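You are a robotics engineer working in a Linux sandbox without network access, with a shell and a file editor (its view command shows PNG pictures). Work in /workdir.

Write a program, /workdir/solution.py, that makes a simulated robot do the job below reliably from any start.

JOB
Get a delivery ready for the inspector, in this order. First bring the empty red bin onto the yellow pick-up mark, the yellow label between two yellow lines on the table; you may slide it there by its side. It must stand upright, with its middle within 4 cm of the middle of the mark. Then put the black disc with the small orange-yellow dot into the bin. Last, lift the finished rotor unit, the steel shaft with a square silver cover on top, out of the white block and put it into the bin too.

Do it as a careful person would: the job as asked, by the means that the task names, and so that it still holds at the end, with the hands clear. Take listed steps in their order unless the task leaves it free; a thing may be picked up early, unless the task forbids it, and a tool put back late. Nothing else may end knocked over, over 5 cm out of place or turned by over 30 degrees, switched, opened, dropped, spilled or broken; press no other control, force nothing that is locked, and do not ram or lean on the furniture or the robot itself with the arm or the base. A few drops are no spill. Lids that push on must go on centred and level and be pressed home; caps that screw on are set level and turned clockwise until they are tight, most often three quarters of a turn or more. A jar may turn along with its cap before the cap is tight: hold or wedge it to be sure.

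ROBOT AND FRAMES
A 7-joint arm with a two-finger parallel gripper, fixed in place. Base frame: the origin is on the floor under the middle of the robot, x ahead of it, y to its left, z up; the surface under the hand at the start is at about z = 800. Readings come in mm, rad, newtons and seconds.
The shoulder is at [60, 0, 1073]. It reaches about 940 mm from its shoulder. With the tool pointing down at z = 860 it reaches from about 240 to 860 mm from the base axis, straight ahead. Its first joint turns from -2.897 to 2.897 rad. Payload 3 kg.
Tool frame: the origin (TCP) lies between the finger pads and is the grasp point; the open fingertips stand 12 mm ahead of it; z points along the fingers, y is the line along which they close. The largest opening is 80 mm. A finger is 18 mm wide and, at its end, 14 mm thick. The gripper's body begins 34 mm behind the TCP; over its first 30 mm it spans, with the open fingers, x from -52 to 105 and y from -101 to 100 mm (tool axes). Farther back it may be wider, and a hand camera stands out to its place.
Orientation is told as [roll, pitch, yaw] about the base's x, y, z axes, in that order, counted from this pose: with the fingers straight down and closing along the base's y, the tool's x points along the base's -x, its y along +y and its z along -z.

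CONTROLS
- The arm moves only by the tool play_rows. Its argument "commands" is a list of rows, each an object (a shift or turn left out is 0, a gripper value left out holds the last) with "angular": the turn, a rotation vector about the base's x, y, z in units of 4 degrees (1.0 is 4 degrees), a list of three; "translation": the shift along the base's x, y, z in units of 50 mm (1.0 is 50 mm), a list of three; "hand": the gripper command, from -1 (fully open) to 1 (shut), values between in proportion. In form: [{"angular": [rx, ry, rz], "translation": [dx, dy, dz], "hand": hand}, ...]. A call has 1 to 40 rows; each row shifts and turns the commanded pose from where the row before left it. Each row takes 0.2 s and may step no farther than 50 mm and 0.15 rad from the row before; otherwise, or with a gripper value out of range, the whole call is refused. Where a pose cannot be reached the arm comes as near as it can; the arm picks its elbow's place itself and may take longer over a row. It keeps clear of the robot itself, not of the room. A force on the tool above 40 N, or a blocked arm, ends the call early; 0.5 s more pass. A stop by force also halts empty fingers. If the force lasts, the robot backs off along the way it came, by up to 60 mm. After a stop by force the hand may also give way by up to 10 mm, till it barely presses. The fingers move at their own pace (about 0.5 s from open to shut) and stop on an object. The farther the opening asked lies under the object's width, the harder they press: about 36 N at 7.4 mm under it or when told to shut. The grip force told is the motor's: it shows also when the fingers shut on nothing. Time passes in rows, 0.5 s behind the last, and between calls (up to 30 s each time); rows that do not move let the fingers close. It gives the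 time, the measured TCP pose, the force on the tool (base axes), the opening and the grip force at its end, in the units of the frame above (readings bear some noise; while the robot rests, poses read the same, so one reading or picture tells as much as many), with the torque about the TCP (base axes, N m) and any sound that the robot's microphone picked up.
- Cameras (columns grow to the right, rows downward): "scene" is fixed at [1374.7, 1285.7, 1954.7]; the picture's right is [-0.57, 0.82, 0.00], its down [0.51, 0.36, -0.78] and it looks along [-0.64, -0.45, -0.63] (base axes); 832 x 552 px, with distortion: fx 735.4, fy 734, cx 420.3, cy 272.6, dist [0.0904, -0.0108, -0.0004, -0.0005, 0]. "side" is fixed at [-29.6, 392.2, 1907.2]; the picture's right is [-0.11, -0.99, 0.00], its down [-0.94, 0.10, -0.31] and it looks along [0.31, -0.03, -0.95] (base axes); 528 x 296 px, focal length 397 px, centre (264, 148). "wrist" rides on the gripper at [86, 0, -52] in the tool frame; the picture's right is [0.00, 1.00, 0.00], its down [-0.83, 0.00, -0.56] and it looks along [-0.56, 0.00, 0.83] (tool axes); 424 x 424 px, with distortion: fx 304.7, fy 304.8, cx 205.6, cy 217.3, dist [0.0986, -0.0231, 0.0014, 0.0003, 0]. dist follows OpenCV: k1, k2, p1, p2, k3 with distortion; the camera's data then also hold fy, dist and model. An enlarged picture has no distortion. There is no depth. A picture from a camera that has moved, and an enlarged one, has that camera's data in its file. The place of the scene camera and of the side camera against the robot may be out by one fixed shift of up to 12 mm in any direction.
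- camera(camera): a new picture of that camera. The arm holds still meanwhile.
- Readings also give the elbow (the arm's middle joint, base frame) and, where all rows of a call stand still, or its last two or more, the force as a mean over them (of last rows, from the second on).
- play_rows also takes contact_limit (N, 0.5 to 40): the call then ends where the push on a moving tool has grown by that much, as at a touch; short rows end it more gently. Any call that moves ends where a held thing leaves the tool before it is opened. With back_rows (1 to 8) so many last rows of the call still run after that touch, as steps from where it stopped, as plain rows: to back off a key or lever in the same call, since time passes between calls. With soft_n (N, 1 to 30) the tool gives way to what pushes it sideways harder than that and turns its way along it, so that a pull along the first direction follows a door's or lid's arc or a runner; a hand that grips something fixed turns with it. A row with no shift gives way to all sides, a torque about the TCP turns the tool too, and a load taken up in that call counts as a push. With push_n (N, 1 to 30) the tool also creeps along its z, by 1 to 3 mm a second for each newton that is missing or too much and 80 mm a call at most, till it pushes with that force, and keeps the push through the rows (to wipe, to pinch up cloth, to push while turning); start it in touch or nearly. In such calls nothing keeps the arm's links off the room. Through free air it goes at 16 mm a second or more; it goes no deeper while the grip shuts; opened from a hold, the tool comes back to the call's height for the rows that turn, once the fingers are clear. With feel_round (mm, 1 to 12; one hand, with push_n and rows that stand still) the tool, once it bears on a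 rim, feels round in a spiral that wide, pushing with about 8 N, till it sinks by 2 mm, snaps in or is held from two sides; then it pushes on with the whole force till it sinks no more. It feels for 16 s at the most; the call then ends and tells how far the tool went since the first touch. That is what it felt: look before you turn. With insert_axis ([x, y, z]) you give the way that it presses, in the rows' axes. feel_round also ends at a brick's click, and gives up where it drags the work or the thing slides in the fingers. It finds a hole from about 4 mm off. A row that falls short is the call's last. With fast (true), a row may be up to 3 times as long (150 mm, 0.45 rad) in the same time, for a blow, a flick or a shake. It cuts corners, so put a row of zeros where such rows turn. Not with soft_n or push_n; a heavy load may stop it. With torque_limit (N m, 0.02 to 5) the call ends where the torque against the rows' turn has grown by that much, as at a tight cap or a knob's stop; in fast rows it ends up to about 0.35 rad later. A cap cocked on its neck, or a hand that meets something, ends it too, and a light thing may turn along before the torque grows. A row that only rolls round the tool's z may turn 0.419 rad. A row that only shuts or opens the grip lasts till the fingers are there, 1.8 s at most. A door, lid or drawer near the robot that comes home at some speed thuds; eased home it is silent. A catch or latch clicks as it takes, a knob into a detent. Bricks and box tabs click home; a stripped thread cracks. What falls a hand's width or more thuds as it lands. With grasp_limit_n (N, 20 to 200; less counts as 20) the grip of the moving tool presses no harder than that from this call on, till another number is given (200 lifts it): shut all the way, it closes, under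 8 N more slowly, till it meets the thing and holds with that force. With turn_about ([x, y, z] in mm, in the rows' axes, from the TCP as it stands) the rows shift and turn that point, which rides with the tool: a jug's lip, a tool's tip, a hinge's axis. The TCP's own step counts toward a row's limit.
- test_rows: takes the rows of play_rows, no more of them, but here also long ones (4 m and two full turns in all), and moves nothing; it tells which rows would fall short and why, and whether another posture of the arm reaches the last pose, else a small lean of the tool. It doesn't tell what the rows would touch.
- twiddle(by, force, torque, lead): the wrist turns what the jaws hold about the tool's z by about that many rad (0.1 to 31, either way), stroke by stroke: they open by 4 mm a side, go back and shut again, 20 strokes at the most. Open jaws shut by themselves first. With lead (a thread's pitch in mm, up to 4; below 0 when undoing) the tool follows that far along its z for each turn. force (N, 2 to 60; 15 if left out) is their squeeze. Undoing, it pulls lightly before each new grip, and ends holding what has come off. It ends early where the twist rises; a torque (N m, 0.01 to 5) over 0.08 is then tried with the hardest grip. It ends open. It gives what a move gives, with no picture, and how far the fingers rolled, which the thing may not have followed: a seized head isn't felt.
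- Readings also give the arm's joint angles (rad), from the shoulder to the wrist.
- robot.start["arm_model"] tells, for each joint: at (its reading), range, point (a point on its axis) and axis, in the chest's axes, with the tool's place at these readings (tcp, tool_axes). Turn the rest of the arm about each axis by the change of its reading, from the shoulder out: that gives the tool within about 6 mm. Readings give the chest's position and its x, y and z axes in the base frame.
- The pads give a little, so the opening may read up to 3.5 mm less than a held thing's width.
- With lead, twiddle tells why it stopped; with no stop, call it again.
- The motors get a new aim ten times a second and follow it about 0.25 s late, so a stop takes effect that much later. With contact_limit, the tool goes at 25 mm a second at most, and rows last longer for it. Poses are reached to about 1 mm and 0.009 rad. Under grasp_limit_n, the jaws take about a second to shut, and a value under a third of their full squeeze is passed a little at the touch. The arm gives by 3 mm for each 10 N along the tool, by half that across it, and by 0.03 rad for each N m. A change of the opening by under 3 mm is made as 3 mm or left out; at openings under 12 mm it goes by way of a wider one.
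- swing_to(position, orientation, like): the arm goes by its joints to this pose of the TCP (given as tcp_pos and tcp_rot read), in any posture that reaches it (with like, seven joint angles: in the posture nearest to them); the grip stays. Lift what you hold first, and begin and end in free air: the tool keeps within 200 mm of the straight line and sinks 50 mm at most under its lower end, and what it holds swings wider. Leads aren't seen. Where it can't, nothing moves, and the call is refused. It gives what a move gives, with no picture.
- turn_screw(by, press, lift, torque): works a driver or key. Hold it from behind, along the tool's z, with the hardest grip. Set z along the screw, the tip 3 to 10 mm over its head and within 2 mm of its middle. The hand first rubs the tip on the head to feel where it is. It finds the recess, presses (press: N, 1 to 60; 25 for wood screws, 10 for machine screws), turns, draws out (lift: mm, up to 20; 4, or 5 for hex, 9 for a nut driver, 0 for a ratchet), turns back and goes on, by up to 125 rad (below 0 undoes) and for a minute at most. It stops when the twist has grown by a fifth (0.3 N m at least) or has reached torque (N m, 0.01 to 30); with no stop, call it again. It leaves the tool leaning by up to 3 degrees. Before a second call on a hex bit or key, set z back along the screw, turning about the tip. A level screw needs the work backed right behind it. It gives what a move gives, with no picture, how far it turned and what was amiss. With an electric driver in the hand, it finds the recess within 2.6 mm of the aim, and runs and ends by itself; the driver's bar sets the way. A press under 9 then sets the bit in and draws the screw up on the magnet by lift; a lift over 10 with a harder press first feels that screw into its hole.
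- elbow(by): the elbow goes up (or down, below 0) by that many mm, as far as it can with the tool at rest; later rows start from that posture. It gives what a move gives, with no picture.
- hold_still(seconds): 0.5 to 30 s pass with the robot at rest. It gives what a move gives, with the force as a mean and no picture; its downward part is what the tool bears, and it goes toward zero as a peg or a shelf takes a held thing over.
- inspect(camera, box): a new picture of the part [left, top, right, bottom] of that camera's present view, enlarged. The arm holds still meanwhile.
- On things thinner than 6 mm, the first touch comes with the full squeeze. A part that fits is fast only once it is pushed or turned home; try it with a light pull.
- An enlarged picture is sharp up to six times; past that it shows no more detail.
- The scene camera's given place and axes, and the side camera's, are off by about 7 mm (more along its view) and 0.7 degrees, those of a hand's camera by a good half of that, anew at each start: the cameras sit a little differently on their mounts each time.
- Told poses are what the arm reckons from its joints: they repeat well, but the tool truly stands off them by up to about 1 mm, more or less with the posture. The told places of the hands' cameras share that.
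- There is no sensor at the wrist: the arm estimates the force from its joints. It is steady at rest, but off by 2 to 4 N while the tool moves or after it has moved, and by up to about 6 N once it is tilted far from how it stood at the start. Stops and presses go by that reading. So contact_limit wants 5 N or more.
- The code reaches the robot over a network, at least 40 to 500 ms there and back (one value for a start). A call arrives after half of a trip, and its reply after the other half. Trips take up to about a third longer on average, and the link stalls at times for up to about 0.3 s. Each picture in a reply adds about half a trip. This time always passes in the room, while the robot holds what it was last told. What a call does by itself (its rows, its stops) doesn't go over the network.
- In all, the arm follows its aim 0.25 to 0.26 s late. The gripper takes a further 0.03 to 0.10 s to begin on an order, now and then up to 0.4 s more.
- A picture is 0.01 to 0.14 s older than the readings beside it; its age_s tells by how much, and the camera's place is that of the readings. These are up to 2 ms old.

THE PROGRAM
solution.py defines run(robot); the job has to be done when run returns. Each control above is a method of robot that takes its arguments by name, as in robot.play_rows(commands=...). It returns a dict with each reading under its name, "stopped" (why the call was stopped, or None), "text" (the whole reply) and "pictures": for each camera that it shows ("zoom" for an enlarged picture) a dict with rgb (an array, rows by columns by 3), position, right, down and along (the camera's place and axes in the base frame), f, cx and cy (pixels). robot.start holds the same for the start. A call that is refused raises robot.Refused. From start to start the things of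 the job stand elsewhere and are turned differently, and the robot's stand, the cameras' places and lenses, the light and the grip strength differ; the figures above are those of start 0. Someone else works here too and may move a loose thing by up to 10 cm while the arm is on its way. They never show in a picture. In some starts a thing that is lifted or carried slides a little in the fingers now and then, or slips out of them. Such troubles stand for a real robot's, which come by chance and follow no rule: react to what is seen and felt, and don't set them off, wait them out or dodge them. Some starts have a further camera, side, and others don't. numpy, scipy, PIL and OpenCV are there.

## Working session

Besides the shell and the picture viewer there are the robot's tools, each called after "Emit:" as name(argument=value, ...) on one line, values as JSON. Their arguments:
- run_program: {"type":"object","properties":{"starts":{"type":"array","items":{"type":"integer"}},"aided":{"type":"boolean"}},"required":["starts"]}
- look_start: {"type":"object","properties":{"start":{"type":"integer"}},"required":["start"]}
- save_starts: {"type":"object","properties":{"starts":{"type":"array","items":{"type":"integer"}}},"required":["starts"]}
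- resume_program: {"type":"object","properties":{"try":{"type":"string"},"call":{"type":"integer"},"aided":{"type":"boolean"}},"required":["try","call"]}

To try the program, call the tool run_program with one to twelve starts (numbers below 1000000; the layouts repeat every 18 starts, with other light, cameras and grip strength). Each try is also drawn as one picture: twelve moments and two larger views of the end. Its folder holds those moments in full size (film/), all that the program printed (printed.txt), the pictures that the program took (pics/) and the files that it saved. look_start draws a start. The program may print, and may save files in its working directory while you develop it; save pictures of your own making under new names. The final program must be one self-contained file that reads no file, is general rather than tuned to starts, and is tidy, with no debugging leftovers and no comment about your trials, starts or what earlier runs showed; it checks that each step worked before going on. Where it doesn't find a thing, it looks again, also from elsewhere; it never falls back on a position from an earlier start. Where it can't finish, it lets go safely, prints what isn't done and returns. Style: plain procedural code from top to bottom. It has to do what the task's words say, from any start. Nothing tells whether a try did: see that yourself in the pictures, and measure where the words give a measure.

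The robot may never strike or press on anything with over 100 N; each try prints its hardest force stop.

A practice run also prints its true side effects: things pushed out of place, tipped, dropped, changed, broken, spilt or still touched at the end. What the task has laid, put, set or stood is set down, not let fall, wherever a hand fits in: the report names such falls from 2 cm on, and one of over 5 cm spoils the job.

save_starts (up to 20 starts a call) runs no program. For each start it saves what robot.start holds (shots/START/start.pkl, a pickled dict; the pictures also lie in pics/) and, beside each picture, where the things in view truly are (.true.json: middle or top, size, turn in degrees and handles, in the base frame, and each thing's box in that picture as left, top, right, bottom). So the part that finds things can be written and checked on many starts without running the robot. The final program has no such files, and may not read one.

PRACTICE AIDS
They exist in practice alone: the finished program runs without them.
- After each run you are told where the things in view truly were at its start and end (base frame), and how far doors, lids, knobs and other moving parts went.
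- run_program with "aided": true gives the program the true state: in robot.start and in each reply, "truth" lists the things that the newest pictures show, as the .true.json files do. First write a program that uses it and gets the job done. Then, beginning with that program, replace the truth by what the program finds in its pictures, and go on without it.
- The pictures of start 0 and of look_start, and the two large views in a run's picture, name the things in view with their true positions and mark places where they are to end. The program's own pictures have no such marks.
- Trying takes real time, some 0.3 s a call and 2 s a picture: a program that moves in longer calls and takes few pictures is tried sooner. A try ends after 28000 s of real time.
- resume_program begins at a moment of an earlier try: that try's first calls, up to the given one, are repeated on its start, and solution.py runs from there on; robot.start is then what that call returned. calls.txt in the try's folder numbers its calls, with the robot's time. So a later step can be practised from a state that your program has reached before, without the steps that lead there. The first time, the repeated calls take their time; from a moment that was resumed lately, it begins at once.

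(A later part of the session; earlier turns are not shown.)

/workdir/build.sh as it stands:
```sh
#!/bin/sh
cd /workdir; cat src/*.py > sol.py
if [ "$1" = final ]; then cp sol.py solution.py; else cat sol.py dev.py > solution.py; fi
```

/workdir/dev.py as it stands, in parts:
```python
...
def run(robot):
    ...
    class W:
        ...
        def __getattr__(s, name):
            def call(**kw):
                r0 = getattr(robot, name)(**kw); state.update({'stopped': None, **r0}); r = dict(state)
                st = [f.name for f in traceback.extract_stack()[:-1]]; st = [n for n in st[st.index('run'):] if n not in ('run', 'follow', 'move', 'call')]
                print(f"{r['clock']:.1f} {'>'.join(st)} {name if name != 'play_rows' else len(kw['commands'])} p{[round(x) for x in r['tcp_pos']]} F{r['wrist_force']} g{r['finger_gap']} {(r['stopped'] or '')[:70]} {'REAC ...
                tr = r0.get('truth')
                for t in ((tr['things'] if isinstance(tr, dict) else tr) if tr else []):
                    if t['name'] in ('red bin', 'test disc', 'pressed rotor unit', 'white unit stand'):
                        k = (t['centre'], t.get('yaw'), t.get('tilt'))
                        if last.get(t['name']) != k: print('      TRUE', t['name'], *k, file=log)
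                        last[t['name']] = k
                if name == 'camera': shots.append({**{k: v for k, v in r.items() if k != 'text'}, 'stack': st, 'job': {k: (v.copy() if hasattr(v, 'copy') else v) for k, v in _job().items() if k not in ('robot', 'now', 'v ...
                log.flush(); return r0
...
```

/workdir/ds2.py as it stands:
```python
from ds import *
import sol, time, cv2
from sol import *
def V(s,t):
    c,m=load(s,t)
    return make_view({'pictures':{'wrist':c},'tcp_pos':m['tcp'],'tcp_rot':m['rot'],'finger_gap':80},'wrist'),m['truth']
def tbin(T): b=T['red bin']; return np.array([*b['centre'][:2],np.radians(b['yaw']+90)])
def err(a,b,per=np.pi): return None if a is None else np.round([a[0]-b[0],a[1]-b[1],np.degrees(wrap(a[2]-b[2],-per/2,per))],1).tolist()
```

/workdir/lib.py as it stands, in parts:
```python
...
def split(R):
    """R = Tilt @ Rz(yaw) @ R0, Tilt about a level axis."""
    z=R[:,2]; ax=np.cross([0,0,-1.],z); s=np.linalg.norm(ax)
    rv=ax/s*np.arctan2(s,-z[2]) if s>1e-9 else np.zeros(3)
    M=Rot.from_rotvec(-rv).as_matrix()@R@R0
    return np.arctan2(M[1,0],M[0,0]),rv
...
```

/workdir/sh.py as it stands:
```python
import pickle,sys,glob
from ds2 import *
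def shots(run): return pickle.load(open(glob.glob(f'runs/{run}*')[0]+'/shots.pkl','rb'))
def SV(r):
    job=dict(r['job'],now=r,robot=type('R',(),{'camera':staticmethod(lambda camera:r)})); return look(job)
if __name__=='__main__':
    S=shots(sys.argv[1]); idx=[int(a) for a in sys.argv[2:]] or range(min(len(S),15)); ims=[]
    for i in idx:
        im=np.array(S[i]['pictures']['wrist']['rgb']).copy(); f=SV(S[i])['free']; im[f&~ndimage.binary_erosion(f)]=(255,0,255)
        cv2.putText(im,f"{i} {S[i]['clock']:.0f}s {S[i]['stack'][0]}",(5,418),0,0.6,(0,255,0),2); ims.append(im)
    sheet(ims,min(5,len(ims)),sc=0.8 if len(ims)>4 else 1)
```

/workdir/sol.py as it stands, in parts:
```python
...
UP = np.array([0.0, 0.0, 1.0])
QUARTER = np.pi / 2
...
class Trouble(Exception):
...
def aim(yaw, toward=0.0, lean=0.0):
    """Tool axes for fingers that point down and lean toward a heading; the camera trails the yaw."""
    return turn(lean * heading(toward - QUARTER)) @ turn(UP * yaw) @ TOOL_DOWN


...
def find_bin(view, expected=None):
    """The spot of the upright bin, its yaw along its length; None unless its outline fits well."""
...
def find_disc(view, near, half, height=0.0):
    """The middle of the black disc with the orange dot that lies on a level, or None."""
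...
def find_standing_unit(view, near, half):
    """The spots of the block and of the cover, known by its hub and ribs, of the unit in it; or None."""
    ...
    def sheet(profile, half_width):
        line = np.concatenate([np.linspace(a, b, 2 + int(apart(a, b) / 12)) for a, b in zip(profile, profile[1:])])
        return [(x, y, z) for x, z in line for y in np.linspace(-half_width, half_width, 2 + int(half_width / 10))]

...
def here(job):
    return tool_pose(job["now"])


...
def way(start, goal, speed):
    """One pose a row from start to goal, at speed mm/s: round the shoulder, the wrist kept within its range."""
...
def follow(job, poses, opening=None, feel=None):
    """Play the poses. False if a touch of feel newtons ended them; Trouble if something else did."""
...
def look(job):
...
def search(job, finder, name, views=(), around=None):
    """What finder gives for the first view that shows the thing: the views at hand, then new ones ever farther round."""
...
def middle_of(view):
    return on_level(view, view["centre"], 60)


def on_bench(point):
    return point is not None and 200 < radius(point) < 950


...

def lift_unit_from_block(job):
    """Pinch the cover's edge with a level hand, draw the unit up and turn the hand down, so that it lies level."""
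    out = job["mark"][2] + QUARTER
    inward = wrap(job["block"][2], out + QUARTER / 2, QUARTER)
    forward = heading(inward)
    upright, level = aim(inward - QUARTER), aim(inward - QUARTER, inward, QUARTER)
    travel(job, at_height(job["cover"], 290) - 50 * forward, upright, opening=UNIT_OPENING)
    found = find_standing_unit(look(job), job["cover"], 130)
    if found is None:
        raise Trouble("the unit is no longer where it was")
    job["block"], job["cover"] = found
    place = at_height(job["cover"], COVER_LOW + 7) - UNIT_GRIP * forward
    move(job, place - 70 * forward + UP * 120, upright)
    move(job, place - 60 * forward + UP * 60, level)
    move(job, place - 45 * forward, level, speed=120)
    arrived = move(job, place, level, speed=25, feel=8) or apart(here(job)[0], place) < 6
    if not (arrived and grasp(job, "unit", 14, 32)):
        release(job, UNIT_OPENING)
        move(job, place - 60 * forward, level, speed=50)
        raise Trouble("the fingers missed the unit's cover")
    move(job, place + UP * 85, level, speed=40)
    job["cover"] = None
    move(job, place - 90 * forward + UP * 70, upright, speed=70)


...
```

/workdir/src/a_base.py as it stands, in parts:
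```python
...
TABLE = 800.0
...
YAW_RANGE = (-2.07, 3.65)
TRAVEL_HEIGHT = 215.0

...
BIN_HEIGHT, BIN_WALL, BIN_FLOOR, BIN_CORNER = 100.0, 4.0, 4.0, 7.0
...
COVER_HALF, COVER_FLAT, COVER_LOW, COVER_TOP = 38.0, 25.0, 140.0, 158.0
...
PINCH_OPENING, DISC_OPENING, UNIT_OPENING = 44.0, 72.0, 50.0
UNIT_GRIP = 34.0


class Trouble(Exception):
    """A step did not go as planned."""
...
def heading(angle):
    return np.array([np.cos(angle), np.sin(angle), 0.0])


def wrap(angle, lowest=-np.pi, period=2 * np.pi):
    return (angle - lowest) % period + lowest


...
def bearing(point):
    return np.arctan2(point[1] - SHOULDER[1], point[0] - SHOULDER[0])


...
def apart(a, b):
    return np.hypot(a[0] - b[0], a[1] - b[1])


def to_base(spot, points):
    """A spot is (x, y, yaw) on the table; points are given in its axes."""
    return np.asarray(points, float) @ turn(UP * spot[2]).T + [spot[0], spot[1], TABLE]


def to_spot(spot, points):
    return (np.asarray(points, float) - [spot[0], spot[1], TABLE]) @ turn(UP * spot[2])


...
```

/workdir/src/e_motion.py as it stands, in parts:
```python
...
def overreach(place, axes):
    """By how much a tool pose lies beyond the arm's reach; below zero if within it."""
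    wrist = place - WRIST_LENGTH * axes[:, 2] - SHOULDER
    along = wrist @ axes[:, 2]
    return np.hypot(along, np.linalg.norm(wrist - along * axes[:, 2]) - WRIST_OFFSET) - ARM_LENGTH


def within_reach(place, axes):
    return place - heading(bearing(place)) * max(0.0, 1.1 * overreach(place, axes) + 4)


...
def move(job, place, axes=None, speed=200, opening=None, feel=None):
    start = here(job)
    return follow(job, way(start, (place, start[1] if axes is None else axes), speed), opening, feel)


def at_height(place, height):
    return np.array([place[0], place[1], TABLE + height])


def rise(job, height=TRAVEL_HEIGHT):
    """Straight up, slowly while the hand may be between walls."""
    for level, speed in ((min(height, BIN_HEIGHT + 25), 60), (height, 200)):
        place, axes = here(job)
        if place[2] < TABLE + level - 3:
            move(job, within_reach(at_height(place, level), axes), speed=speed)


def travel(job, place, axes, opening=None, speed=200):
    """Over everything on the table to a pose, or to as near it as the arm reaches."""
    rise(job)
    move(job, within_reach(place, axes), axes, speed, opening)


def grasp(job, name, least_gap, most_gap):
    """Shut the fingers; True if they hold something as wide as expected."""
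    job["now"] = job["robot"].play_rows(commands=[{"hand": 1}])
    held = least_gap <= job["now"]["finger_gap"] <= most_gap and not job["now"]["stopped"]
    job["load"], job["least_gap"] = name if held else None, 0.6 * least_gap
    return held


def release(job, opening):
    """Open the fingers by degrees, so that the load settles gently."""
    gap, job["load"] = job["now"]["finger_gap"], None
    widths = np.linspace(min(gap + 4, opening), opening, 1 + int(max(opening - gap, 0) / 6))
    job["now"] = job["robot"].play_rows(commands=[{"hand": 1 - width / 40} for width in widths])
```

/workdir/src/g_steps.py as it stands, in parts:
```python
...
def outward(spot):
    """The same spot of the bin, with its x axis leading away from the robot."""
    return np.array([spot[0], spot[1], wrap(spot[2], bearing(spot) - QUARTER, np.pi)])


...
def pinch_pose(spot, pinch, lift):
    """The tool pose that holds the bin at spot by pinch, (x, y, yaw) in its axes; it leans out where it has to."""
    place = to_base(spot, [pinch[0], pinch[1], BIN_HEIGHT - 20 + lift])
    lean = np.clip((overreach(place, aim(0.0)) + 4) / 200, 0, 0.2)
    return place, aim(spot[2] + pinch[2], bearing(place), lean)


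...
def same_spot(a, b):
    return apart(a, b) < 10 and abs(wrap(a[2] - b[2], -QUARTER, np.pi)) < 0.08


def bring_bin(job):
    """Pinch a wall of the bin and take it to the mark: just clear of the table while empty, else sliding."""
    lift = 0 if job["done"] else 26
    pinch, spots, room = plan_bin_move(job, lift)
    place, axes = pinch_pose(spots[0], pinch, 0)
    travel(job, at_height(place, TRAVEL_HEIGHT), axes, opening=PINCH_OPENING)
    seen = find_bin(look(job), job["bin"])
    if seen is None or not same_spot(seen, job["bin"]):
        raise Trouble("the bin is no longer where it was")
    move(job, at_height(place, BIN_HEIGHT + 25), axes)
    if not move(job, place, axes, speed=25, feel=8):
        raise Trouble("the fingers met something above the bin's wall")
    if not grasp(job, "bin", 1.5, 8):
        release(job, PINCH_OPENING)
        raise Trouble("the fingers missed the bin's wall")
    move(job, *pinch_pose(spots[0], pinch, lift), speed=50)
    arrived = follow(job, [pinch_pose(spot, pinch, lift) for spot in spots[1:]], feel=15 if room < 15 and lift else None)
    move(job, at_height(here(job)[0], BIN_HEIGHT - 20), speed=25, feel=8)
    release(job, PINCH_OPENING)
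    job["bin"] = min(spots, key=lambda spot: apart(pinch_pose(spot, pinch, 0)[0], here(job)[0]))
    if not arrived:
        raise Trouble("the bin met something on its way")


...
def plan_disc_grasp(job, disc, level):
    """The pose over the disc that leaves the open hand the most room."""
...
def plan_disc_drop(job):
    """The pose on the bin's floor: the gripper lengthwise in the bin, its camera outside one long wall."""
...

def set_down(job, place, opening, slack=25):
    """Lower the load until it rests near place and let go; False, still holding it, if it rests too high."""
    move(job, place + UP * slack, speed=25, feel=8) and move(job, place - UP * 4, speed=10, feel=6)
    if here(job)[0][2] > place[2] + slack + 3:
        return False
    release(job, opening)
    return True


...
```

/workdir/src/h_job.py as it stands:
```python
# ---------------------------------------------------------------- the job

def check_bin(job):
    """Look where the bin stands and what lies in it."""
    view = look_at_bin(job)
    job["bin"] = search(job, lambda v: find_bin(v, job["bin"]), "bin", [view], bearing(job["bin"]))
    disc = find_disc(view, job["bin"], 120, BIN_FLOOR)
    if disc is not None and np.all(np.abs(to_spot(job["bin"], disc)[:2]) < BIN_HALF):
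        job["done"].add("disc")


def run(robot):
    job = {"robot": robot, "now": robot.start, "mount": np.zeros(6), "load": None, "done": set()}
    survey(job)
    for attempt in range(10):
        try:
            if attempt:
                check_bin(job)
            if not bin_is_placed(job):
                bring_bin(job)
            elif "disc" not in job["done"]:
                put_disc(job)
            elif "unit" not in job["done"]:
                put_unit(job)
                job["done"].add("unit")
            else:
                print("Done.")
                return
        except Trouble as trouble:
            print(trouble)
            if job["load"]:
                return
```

```bash
cd /workdir && cat > lg.py <<'EOF'
import sys,glob,re
# compact log: lg.py RUN t0 t1
f=glob.glob(f'runs/{sys.argv[1]}')[0]; t0=float(sys.argv[2]) if len(sys.argv)>2 else 0; t1=float(sys.argv[3]) if len(sys.argv)>3 else 1e9; t=0; out=[]
for l in open(f+'/log.txt'):
    if not l.startswith(' '): t=float(l.split()[0])
    if t0<=t<=t1:
        l=re.sub(r'\.0\b','',l.strip()).replace(', ',',').replace('look_at_bin>','').replace('look_from>','').replace('pressed rotor ','').replace('test ','').replace('red ','').replace('lift_unit_from_block','lift')
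        if l.startswith('TRUE'): out[-1:]=[(out[-1] if out else '')+' |'+l[4:]]
        elif ' camera ' in l: out[-1:]=[(out[-1] if out else '')+' CAM']
        else: out.append(l)
print('\n'.join(out))
EOF
python lg.py 014_start5 20 170; python lg.py 014_start0 40 75
```

```text
27.2 bring_bin>travel 27 p[496,299,1016] F[-0.5,0.9,-0.4] g44 CAM
29.2 bring_bin 3 p[496,298,926] F[-0.9,0.2,2] g44 | bin [507,462,850] 12 0
31.8 bring_bin 10 p[497,299,890] F[-0.2,0.5,0.1] g44 stopped in row 9: the force on the tool changed by as much as was aske | bin [507,463,850] 12 0
33.2 check_bin>travel>rise 3 p[496,299,925] F[0.2,0,-3.5] g44
34.6 check_bin>travel>rise 3 p[496,298,1015] F[-1.3,0.7,-2.3] g44
36.4 check_bin>travel 5 p[386,324,1175] F[1.9,1.3,-1.2] g79.9 CAM
39.2 bring_bin>travel 6 p[530,350,1016] F[2.1,2,-1.2] g44 CAM
41.2 bring_bin 3 p[530,352,925] F[-1.1,1.5,0] g44
43.8 bring_bin 9 p[530,351,880] F[-2.7,0.6,-0.9] g44
45.7 bring_bin>grasp 1 p[530,351,880] F[-3.8,-0.6,0.5] g3.9 | bin [507,464,850] 12 0
47.1 bring_bin 3 p[529,352,906] F[-1.5,1.8,-0.9] g3.8 | bin [506,465,851] 12 0
59.5 bring_bin 19 p[520,507,906] F[-1.7,1.4,0.2] g3.8 | bin [604,586,851] -46 0
60.9 bring_bin 6 p[521,508,905] F[-1.5,1.3,0.7] g3.8 stopped in row 3: the force on the tool changed by as much as was aske | bin [604,588,850] -46 0
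63.6 bring_bin>release 7 p[520,508,904] F[-0.4,1.2,0.2] g43.5 | bin [604,587,850] -46 0
64.8 check_bin>travel>rise 2 p[520,508,925] F[-1.6,1.5,-2.8] g43.5
66.2 check_bin>travel>rise 3 p[520,508,1015] F[-0.9,1.1,0.4] g43.5
69.6 check_bin>travel 13 p[518,496,1175] F[0.1,1,-1.2] g79.7 CAM
73.7 put_disc>travel 11 p[186,492,1016] F[-0.6,0.1,-0.9] g79.7 CAM
75.3 put_disc 1 p[188,495,1015] F[-2.5,0.9,-1.4] g79.7
77 put_disc 4 p[188,494,875] F[-1.8,1,-0.4] g79.7
80.2 put_disc 12 p[189,493,815] F[-1.2,-0.6,1.2] g79.7
81.9 put_disc>grasp 1 p[188,494,815] F[-1.3,-0.5,1.2] g58.7 | disc [187,492,806] 134 0
83.9 put_disc>travel>rise 10 p[189,493,876] F[-1.9,2.5,-0.7] g0 stopped in row 6: the held thing left the tool; the commanded pose is | disc [187,490,806] 134 0
85.7 check_bin>travel>rise 5 p[189,493,925] F[-0.4,1.2,-1.2] g0
87.1 check_bin>travel>rise 3 p[188,493,1016] F[-2.4,1.4,-3.3] g0
90.2 check_bin>travel 11 p[519,495,1176] F[-1.5,1.5,-2.3] g79.9 CAM
96 put_disc>search>travel 22 p[91,501,1228] F[1.1,1.5,-1.6] g79.9 CAM
101.8 put_disc>travel 21 p[186,492,1014] F[-0.9,1.6,0.4] g79.9 CAM
103.5 put_disc 1 p[187,493,1014] F[-0.8,0,0.2] g79.9
105.1 put_disc 4 p[186,494,877] F[-1.2,0.1,-2] g79.9
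108.5 put_disc 13 p[187,492,815] F[-1,-0.1,-0.1] g79.9
110.2 put_disc>grasp 1 p[187,492,815] F[-1.3,0.2,0] g58.7 | disc [186,491,806] 134 0
113 put_disc>travel>rise 10 p[187,492,926] F[0.7,1.4,-1.8] g58.7 | disc [186,491,916] 134 0
114.5 put_disc>travel>rise 3 p[186,492,1014] F[-0.7,0.1,-4.5] g58.7 | disc [186,491,1005] 134 0
118.1 put_disc>travel 14 p[498,644,1016] F[-0.9,1.1,-2.7] g58.4 | disc [495,647,1004] 44 16 CAM | disc [495,646,1003] 44 16
120.3 put_disc 3 p[511,662,956] F[-0.3,0.5,-2] g58.4  REACH | disc [508,665,944] 44 16
121.9 put_disc 4 p[580,608,931] F[-1.8,1.7,-2.5] g58.4 | disc [576,611,919] 44 16
126.9 put_disc>set_down 21 p[580,607,830] F[-1,1.5,-1.8] g58.4 | disc [576,610,818] 44 16
129.2 put_disc>set_down 8 p[579,607,821] F[-0.9,2.3,1.6] g58.4 stopped in row 7: the force on the tool changed by as much as was aske | disc [577,610,810] 44 0
131.1 put_disc>set_down>release 3 p[580,607,821] F[-1,1.6,0.7] g72.4
133.8 check_bin>travel>rise 9 p[576,602,926] F[0.8,-1,-2.1] g72.4
135.2 check_bin>travel>rise 3 p[568,592,1014] F[0,1.3,-1.2] g72.4
138.7 check_bin>travel 13 p[518,497,1177] F[-0.8,2,-2.3] g79.9 CAM
141.5 put_unit>lift>travel 7 p[304,512,1088] F[0.3,1.1,1] g50 CAM
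143.6 put_unit>lift 2 p[344,475,1068] F[-0.3,1,0.5] g50
147.1 put_unit>lift 13 p[336,482,1007] F[-2.5,-0.5,-3] g50
148.5 put_unit>lift 3 p[326,491,947] F[-1.3,0.5,-4.1] g50
151.3 put_unit>lift 10 p[294,525,946] F[-1.9,-2.2,-4] g50
152.6 put_unit>lift>grasp 1 p[295,524,946] F[-1.4,-2.4,-4.1] g23.9
155.6 put_unit>lift 11 p[293,525,1032] F[-3.1,1.6,-16.6] g23.9 | unit [268,547,970] -48 3 | white unit stand [268,547,834] -45 0
160.9 put_unit>lift 20 p[358,460,1022] F[-1.9,0,-0.7] g0 stopped in row 20: the force on the tool passed its limit at 40 N (the | bin [608,587,850] -44 0 | disc [578,609,810] 45 0 | unit [440,542,886] 42 139
162.9 check_bin>travel 6 p[518,494,1172] F[-1.7,1.8,-0.4] g79.9 | bin [611,586,850] -44 0 | disc [580,608,810] 46 0 | unit [463,621,880] 26 170 CAM
40.7 check_bin>travel>rise 3 p[467,521,1015] F[-0.9,0.2,-1.3] g43.9
44.1 check_bin>travel 12 p[469,505,1175] F[-1.2,0.5,-0.9] g79.9 CAM
48.1 put_disc>travel 10 p[211,285,1015] F[0,0.7,-0.1] g79.9 CAM
50.1 put_disc 1 p[210,285,1016] F[0.1,0.1,-0.8] g79.9
52 put_disc 4 p[211,285,874] F[0.1,0.7,-0.6] g79.9 | disc [217,325,806] 131 0
55.4 put_disc 12 p[211,285,814] F[0.5,-0.3,0.5] g79.9 | disc [224,366,806] 132 0
57.2 put_disc>grasp 1 p[211,285,814] F[-0.2,-0.5,-0.1] g0
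62.5 put_disc>release 14 p[211,285,814] F[-0.1,-0.5,0] g79.9
65.5 check_bin>travel>rise 10 p[210,285,924] F[-0.7,0.4,-1.1] g79.9
67.1 check_bin>travel>rise 3 p[211,286,1016] F[-0.9,0.1,-0.7] g79.9
70 check_bin>travel 10 p[469,505,1176] F[0.9,-0.4,0.4] g79.9 CAM
```

View /workdir/runs/014_start5/film.png

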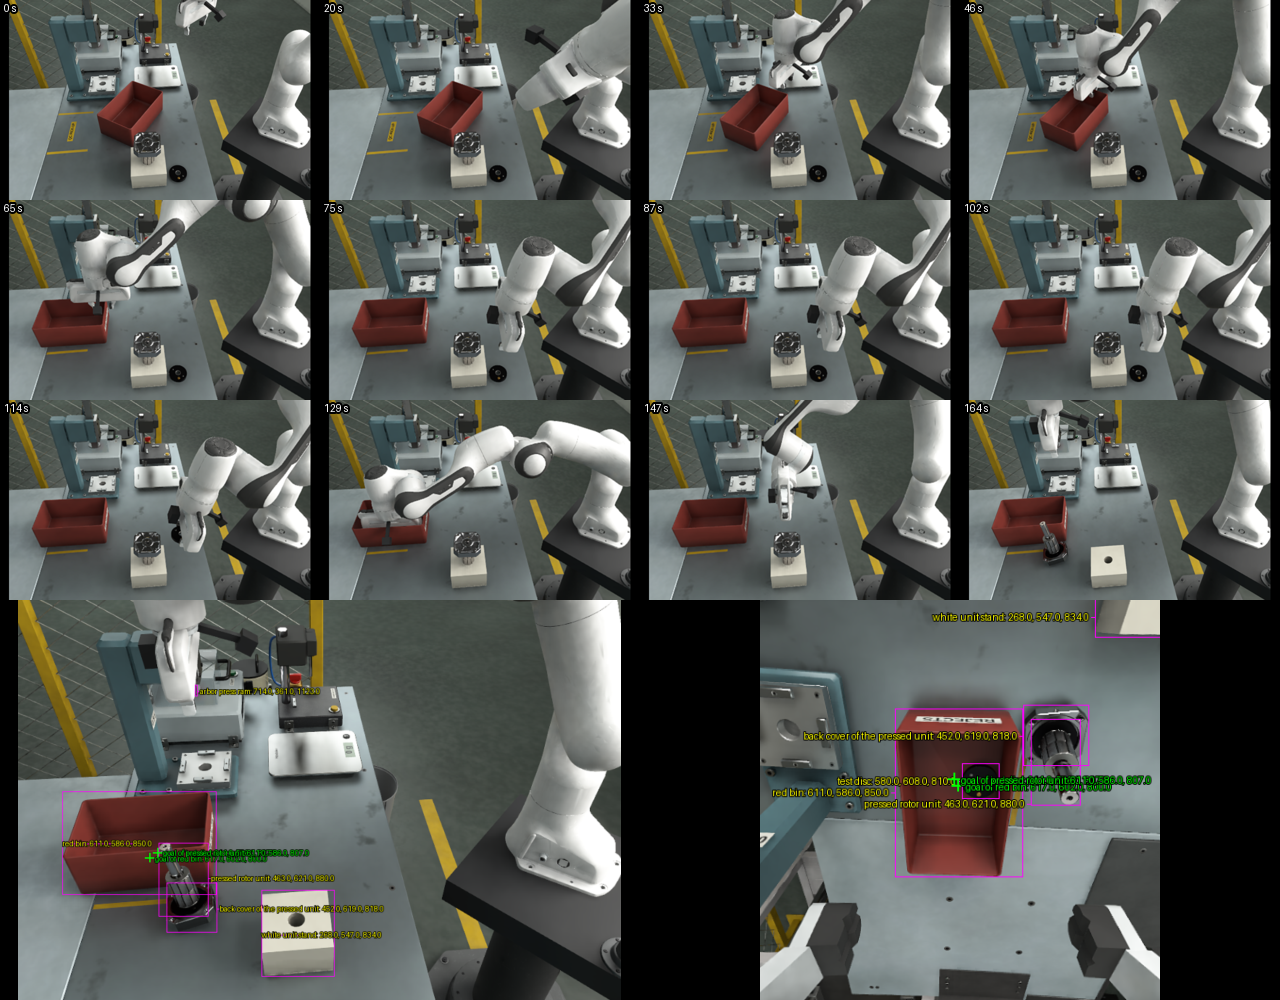

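```bash
cd /workdir && tail -8 runs/014_start5/calls.txt | cut -c1-150; python lg.py 014_start0 128 175 | cut -c1-170
cat > x1.py <<'EOF'


def run(robot):
    job = {"robot": robot, "now": robot.start, "mount": np.zeros(6), "load": None, "done": set()}
    def show():
        r = job["now"]; tr = r["truth"]; T = {t['name']: t for t in (tr['things'] if isinstance(tr, dict) else tr)}
        u = T['pressed rotor unit']; p, R = here(job); c = T['back cover of the pressed unit']
        print(r['clock'], 'tilt', round(np.degrees(np.arccos(-R[2, 2]))), 'F', r['wrist_force'], 'T', r['ft_torque'], 'g', r['finger_gap'], r['finger_force'], 'unit', ((np.array(u['centre']) - p) @ R).round(), 'cover', ((np.array(c['centre']) - p) @ R).round(), u['tilt'], c['now'])
    show()
    p, R = here(job); forward = R[:, 2] * [1, 1, 0]; inward = np.arctan2(forward[1], forward[0])
    poses = way((p, R), (p - 90 * forward - UP * 15, aim(inward - QUARTER)), 70)
    try:
        for k in range(0, len(poses), 3):
            follow(job, poses[k:k + 3]); show()
        for k in range(3):
            job["now"] = robot.hold_still(seconds=2); show()
    except Trouble as t:
        print(job["now"]["text"][:700]); show()
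EOF
cat sol.py x1.py > solution.py
```

```text
65 147.1 s play_rows
66 148.5 s play_rows
67 151.3 s play_rows
68 152.6 s play_rows
69 155.6 s play_rows
70 160.9 s play_rows
71 162.9 s play_rows
72 163.3 s camera
128.6 put_unit>lift 2 p[183,561,1067] F[-0.3,0.6,0.3] g49.8
132.2 put_unit>lift 13 p[177,570,1007] F[-0.7,0.1,-0.4] g49.8
133.8 put_unit>lift 3 p[165,578,946] F[-0.2,-0.3,0.4] g49.8
136.7 put_unit>lift 10 p[134,611,948] F[0.6,-0.5,-1] g49.8
138.6 put_unit>lift>grasp 1 p[134,610,947] F[0.6,-2,-0.5] g24.1 | unit [111,634,887] -45 2
141.8 put_unit>lift 11 p[134,612,1032] F[0.6,-1,-11.4] g24.1 | unit [111,636,971] -45 2
147.3 put_unit>lift 20 p[198,547,1016] F[-0.1,-0.8,-12.4] g23.8 | unit [237,502,977] 3 88
152.1 put_unit>travel 18 p[521,548,1025] F[1,0.9,-11.1] g24.1 | unit [565,588,986] 100 89 CAM | unit [565,588,986] 99 89
154.5 put_unit 3 p[520,548,982] F[-0.5,0.3,-11.3] g24.1 | unit [563,588,943] 89 88
159.3 put_unit>set_down 19 p[520,548,890] F[-0.2,-0.4,-12.1] g24.1 | unit [563,588,851] 88 88
161.9 put_unit>set_down 10 p[520,547,881] F[0.2,0.4,-10.5] g24.1 stopped in row 8: the force on the tool changed by as much as was aske | unit [563,588,842] 88 88
164 put_unit>set_down>release 4 p[521,548,882] F[0.8,0.2,-0.1] g44.2 | unit [561,585,831] 54 77
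165.8 check_bin>travel>rise 4 p[521,548,925] F[0.1,-0.3,-0.1] g44.2
167.4 check_bin>travel>rise 3 p[520,547,1015] F[-0.5,0.6,-1] g44.2
170.7 check_bin>travel 12 p[469,505,1176] F[0.3,-0.4,0] g79.9 CAM
```

Emit:
resume_program(try="runs/014_start5", call=69, aided=true)

```text
start 5: the program ran to its end; ended at 166 s after 7 calls; force stops 0; side effects: pressed unit was dropped, not set down; pressed rotor unit was let fall 12 cm into its place; picture: runs/015_start5/film.png
truly, at the start (base frame, mm): red bin middle [475.0, 412.0, 850.0], turned 11.0 degrees; yellow pick-up mark top [617.0, 602.0, 800.0], turned -45.0 degrees; test disc middle [187.0, 491.0, 806.0], turned 134.0 degrees; pressed rotor unit middle [268.0, 548.0, 886.0], turned -45.0 degrees; bench scale tare button middle [563.0, 37.0, 819.0], slid to -0.0 (shut 0.0, open 2.0); bench scale middle [585.0, 136.0, 809.0], turned -45.0 degrees; arbor press ram middle [714.0, 361.0, 1123.0], slid to 0.0 (shut 0.0, open 39.0); gauge measure button middle [646.0, -16.0, 842.0], slid to -0.0 (shut 0.0, open 4.0); arbor press lever middle [751.0, 333.0, 1228.0], turned to -0.0 degrees (shut 0.0, open 90.0); gauge probe middle [738.0, -31.0, 955.0], slid to -0.0 (shut 0.0, open 60.0)
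truly, at the end (base frame, mm): red bin middle [604.0, 587.0, 850.0], turned -46.0 degrees; yellow pick-up mark top [617.0, 602.0, 800.0], turned -45.0 degrees; test disc middle [577.0, 610.0, 810.0], turned 44.0 degrees; pressed rotor unit middle [351.0, 431.0, 827.0], turned -26.0 degrees; back cover of the pressed unit middle [300.0, 466.0, 842.0], turned to 1.0 degrees (shut 0.0, open 360.0); white unit stand middle [254.0, 562.0, 834.0], turned -47.0 degrees; red emergency stop middle [226.0, 785.0, 858.0], slid to 0.0 (shut 0.0, open 8.0); arbor press ram middle [714.0, 361.0, 1123.0], slid to 0.0 (shut 0.0, open 39.0); press power switch middle [160.0, 796.0, 844.0], turned to 90.0 degrees (shut 0.0, open 90.0); bench scale middle [585.0, 136.0, 809.0], turned -45.0 degrees
truly, parts that move: bench scale tare button slides from 0 (shut) to 2 (open) mm: -0 at the start, -0 to -0 on the way, -0 at the end; arbor press ram slides from 0 (shut) to 39 (open) mm: 0 at the start, 0 to 0 on the way, 0 at the end; gauge measure button slides from 0 (shut) to 4 (open) mm: -0 at the start, -0 to -0 on the way, -0 at the end; arbor press lever turns from 0 (shut) to 90 (open) degrees: -0 at the start, -0 to -0 on the way, -0 at the end; gauge probe slides from 0 (shut) to 60 (open) mm: -0 at the start, -0 to -0 on the way, -0 at the end; back cover of the pressed unit turns from 0 (shut) to 360 (open) degrees: 0 at the start, 0 to 3 on the way, 1 at the end; balancer lid turns from 0 (shut) to 95 (open) degrees: -0 at the start, -0 to -0 on the way, -0 at the end; balancer spindle turns from 0 (shut) to 360 (open) degrees: 0 at the start, 0 to 0 on the way, 0 at the end
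155.6 tilt 90 F [-3.1, 1.6, -16.6] T [-0.5, 0.28, -0.15] g 23.9 27.5 unit [  2. -63.  33.] cover [ 3.  0. 36.] 3 3.0
157.1 tilt 76 F [-4.3, 0.7, -17.2] T [-0.34, 0.24, -0.24] g 24.1 26.9 unit [  3. -62.  33.] cover [ 2.  0. 36.] 16 3.0
158.5 tilt 63 F [-3.5, 3.2, -13.5] T [-0.57, 0.01, -0.16] g 24.1 27.2 unit [  3. -62.  33.] cover [ 2.  1. 36.] 29 3.0
159.9 tilt 49 F [-3.1, 1.2, -13.9] T [-0.29, 0.05, -0.22] g 23.9 26.9 unit [  2. -61.  35.] cover [ 2.  1. 36.] 42 3.0
161.3 tilt 36 F [-2.4, 0.5, -12.9] T [-0.11, -0.06, -0.08] g 23.9 27.0 unit [  2. -60.  36.] cover [ 2.  3. 36.] 54 3.0
162.7 tilt 23 F [-2.2, 1.5, -12.2] T [-0.04, 0.22, -0.17] g 23.9 26.2 unit [  2. -60.  37.] cover [ 3.  3. 37.] 67 3.0
164.1 tilt 9 F [-1.8, 2.9, -12.2] T [-0.28, 0.06, -0.11] g 24.1 27.2 unit [  3. -59.  38.] cover [ 3.  3. 37.] 80 3.0
clock: 165.6
tcp_pos: [356.5, 462.4, 1017.7]
tcp_rot: [-0.005, -0.005, 0.785]
wrist_force: [-1.4, 1.6, 0.4]
ft_torque: [-0.24, -0.24, 0.12]
finger_gap: 0.0
finger_force: 18.8
joint angles: [0.325, 0.077, 0.688, 2.14, -0.07, 0.939, 0.267]
elbow: [126.9, 78.2, 1383.0]
joints allow a turn about the tool's z of: [1.745, -3.84]
chest position: [0.1, -0.1, 1073.2]
chest axes: [[1.0, 0.0, 0.0001], [0.0, 1.0, 0.0], [-0.0001, 0.0, 1.0]]
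heard: thud, thud, thud
stopped in row 2: the held thing left the tool; the commanded pose is now the measured one
165.6 tilt 0 F [-1.4, 1.6, 0.4] T [-0.24, -0.24, 0.12] g 0.0 18.8 unit [ 27. -17. 191.] cover [ 38.  43. 175.] 77 1.0
```

```bash
cd /workdir
python - <<'EOF'
from sh import *
S=shots('014_start0'); a=np.array(S[-1]['pictures']['wrist']['rgb'])
S=shots('014_start5'); b=np.array(S[-1]['pictures']['wrist']['rgb'])
import glob
fs=sorted(glob.glob('runs/015_start5/film/*')); print(fs[-3:])
c=np.array(Image.open('runs/015_start5/film.png').convert('RGB'))[600:]
up=lambda i:cv2.resize(i[40:300,70:350],None,fx=2,fy=2,interpolation=cv2.INTER_CUBIC)
sheet([up(a),up(b),c[:,760:1160]],3)
EOF
```

```text
['runs/015_start5/film/09_139s.png', 'runs/015_start5/film/10_156s.png', 'runs/015_start5/film/11_166s.png']
```

View /workdir/v/a.png

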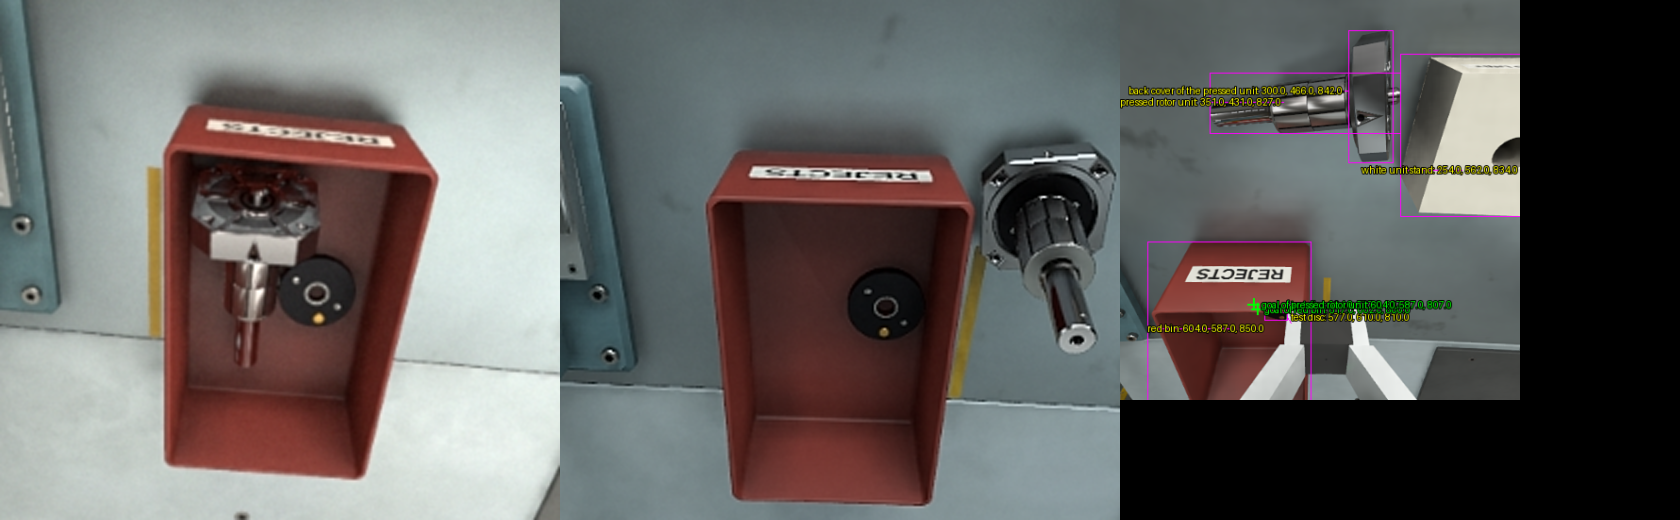

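```bash
cd /workdir && python - <<'EOF'
s=open('src/g_steps.py').read()
a=s.index('def set_down'); 
s=s[:a]+'''def set_down(job, place, slack):
    """Lower the load until it rests about at place; False if it meets something more than slack above."""
    return feel_to(job, place + UP * slack, 25, 8) and (feel_to(job, place - UP * 3, 10, 6) or True)


def find_loose_disc(view):
    disc = find_disc(view, middle_of(view), 400)
    return disc if on_bench(disc) else None


def pick_disc(job):
    """Take the disc from the table; gives the pose in which it was gripped."""
    if job["disc"] is None:
        job["disc"] = search(job, find_loose_disc, "disc", job["views"][::-1], job["ahead"] + 0.6)
    for _ in range(3):
        pose = plan_disc_grasp(job, job["disc"], 0)
        if pose is None:
            raise Trouble("there is no room for the hand at the disc")
        travel(job, at_height(pose[0], TRAVEL_HEIGHT), pose[1], opening=80)
        before, job["disc"] = job["disc"], search(job, find_loose_disc, "disc", [look(job)], bearing(job["disc"]))
        if apart(before, job["disc"]) < 5 and apart(here(job)[0], before) < 60:
            break
    else:
        raise Trouble("the disc does not stay in one place")
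    place, axes = at_height(job["disc"], pose[0][2] - TABLE), pose[1]
    move(job, place + UP * 60, axes)
    if not feel_to(job, place, 25, 7, axes):
        raise Trouble("the hand met something above the disc")
    if not grasp(job, "disc", 54, 63):
        release(job, 80)
        raise Trouble("the fingers missed the disc")
    return place, axes


def put_disc(job):
    place, axes = pick_disc(job)
    drop, drop_axes, side = plan_disc_drop(job)
    beside = drop + 90 * heading(outward(job["bin"])[2] + side * QUARTER)
    travel(job, at_height(beside, TRAVEL_HEIGHT), drop_axes)
    seen = find_bin(look(job), job["bin"])
    if seen is not None and same_spot(seen, job["bin"]):
        move(job, within_reach(at_height(beside, BIN_HEIGHT + 30), drop_axes), drop_axes)
        move(job, at_height(drop, BIN_HEIGHT + 30), drop_axes, speed=120)
        if set_down(job, drop, 12):
            return release(job, DISC_OPENING)
    travel(job, at_height(place, TRAVEL_HEIGHT), axes)
    move(job, place + UP * 60, axes)
    set_down(job, place, 12)
    release(job, 80)
    raise Trouble("the bin is no longer where it was")


# ---------------------------------------------------------------- the rotor unit

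def unit_axes(toward, tilt):
    """Tool axes for the unit held by its cover's edge, tilted from upright; its tip trails the heading."""
    return aim(toward - QUARTER, toward, QUARTER - tilt)


def pivot_pose(tip, toward, tilt):
    """The tool pose in which the held unit's tip rests at that point."""
    axes = unit_axes(toward, tilt)
    return tip + UP * TIP_RADIUS * np.sin(tilt) - axes @ [0, -UNIT_LENGTH, UNIT_GRIP], axes


def lift_unit_from_block(job):
    """Pinch the cover's edge with a level hand, draw the unit up and tilt it until it hangs under the fingers."""
    toward = wrap(job["block"][2], job["mark"][2] + 1.5 * QUARTER, QUARTER)
    forward, level = heading(toward), unit_axes(toward, 0)
    travel(job, at_height(job["cover"], 290) - 50 * forward, unit_axes(toward, QUARTER), opening=UNIT_OPENING)
    found = find_standing_unit(look(job), job["cover"], 130)
    if found is None:
        raise Trouble("the unit is no longer where it was")
    job["block"], job["cover"] = found
    place = at_height(job["cover"], COVER_LOW + 8) - UNIT_GRIP * forward
    move(job, place - 70 * forward + UP * 120)
    move(job, place - 60 * forward + UP * 60, level)
    move(job, place - 45 * forward, level, speed=120)
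    if not (feel_to(job, place, 25, 8, level) and grasp(job, "unit", 14, 32)):
        release(job, UNIT_OPENING)
        move(job, place - 60 * forward, level, speed=50)
        raise Trouble("the fingers missed the unit's cover")
    move(job, place + UP * 78, level, speed=50)
    job["cover"] = None
    move(job, at_height(place - 30 * forward, UNIT_TRAVEL_HEIGHT), unit_axes(toward, CARRY_TILT), speed=100)


def lay_unit(job, tip, toward):
    """Land the tip, lower the cover about it as far as the arm reaches, and let go. False if it lands too high."""
    place, axes = pivot_pose(tip, toward, LANDING_TILT)
    move(job, at_height(place, UNIT_TRAVEL_HEIGHT - 10), axes, speed=120)
    if not set_down(job, place + UP * 2, 15):
        rise(job, UNIT_TRAVEL_HEIGHT)
        return False
    tip = tip + UP * (here(job)[0][2] - place[2])
    poses = [pivot_pose(tip, toward, tilt) for tilt in np.linspace(LANDING_TILT, LYING_TILT, 12)]
    follow(job, poses[:1] + [pose for pose in poses[1:] if overreach(*pose) < -2], feel=12)
    release(job, UNIT_OPENING - 6)
    place, axes = here(job)
    move(job, place - 45 * axes[:, 2], speed=50)
    return True


def put_unit(job):
    lift_unit_from_block(job)
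    spot = outward(job["bin"])
    side = -np.sign(to_spot(spot, job["disc"])[1])
    if not lay_unit(job, to_base(spot, [-89, side * 18, BIN_FLOOR]), spot[2]):
        raise Trouble("the unit does not go into the bin")


'''
s=s.replace("    if not move(job, place, axes, speed=25, feel=8):\n","    if not feel_to(job, place, 25, 8, axes):\n")
s=s.replace("    move(job, at_height(here(job)[0], BIN_HEIGHT - 20), speed=25, feel=8)\n","    feel_to(job, at_height(here(job)[0], PINCH_HEIGHT), 25, 8)\n").replace("BIN_HEIGHT - 20 + lift","PINCH_HEIGHT + lift")
open('src/g_steps.py','w').write(s)

s=open('src/e_motion.py').read()
s=s.replace('''def at_height(''','''def feel_to(job, place, speed, force, axes=None):
    """Move gently; False if something is in the way. The force reading drifts, so only a repeated touch counts."""
    axes = here(job)[1] if axes is None else axes
    for _ in range(4):
        start = here(job)[0]
        if move(job, place, axes, speed, feel=force) or np.linalg.norm(here(job)[0] - place) < 3:
            return True
        if np.linalg.norm(here(job)[0] - start) < 5:
            break
    return False


def at_height(''')
s=s.replace('''    gap, job["load"] = job["now"]["finger_gap"], None
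''','''    gap, job["load"] = job["now"]["finger_gap"] if job["load"] else opening, None
''')
open('src/e_motion.py','w').write(s)

s=open('src/a_base.py').read()
s=s.replace('''UNIT_GRIP = 34.0
''','''PINCH_HEIGHT = 75.0
UNIT_GRIP, UNIT_LENGTH, TIP_RADIUS = 33.0, 143.0, 7.5
CARRY_TILT, LANDING_TILT, LYING_TILT = np.radians([48, 57, 75])
''').replace("TRAVEL_HEIGHT = 215.0","TRAVEL_HEIGHT, UNIT_TRAVEL_HEIGHT = 215.0, 245.0")
open('src/a_base.py','w').write(s)

s=open('src/h_job.py').read()
s=s.replace('''        job["done"].add("disc")
''','''        job["disc"] = disc
        job["done"].add("disc")
''').replace('"load": None, ','"load": None, "disc": None, ').replace('''            if job["load"]:
''','''            if job["load"] or "unit" in str(trouble) and job["cover"] is None:
''')
open('src/h_job.py','w').write(s)
s=open('dev.py').read()
s=s.replace("g{r['finger_gap']} {(r['stopped'] or '')[:70]}","g{r['finger_gap']}/{r['finger_force']:.0f} {(r['stopped'] or '').replace('the force on the tool changed by as much as was asked','TOUCH').replace('stopped in ','')[:50]}").replace("if 'ound' in l and 'round' not in l","if l.startswith('heard')")
open('dev.py','w').write(s)
EOF
./build.sh
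cat > rep.py <<'EOF'
import sys,glob,re
# events of a batch: rep.py 016
for f in sorted(glob.glob(f'runs/{sys.argv[1]}_*'),key=lambda f:int(f.split('start')[1])):
    L=open(f+'/log.txt').read().splitlines(); forces=[int(m.group(1)) for l in L for m in [re.search(r'grasp .*/(\d+)',l)] if m]
    print(f[5:],'grip',max(forces or [0]),'end',L and [l for l in L if l[0]!=' '][-1].split()[0],'|',open(f+'/printed.txt').read().strip().replace('\n','; ')[-400:])
    for l in L:
        if 'left the tool' in l or 'passed its' in l or 'heard' in l or 'REACH' in l or 'blocked' in l: print('     ',re.sub(r'\.0\b','',l).replace(', ',',')[:170])
EOF
```

```text
(no output)
```

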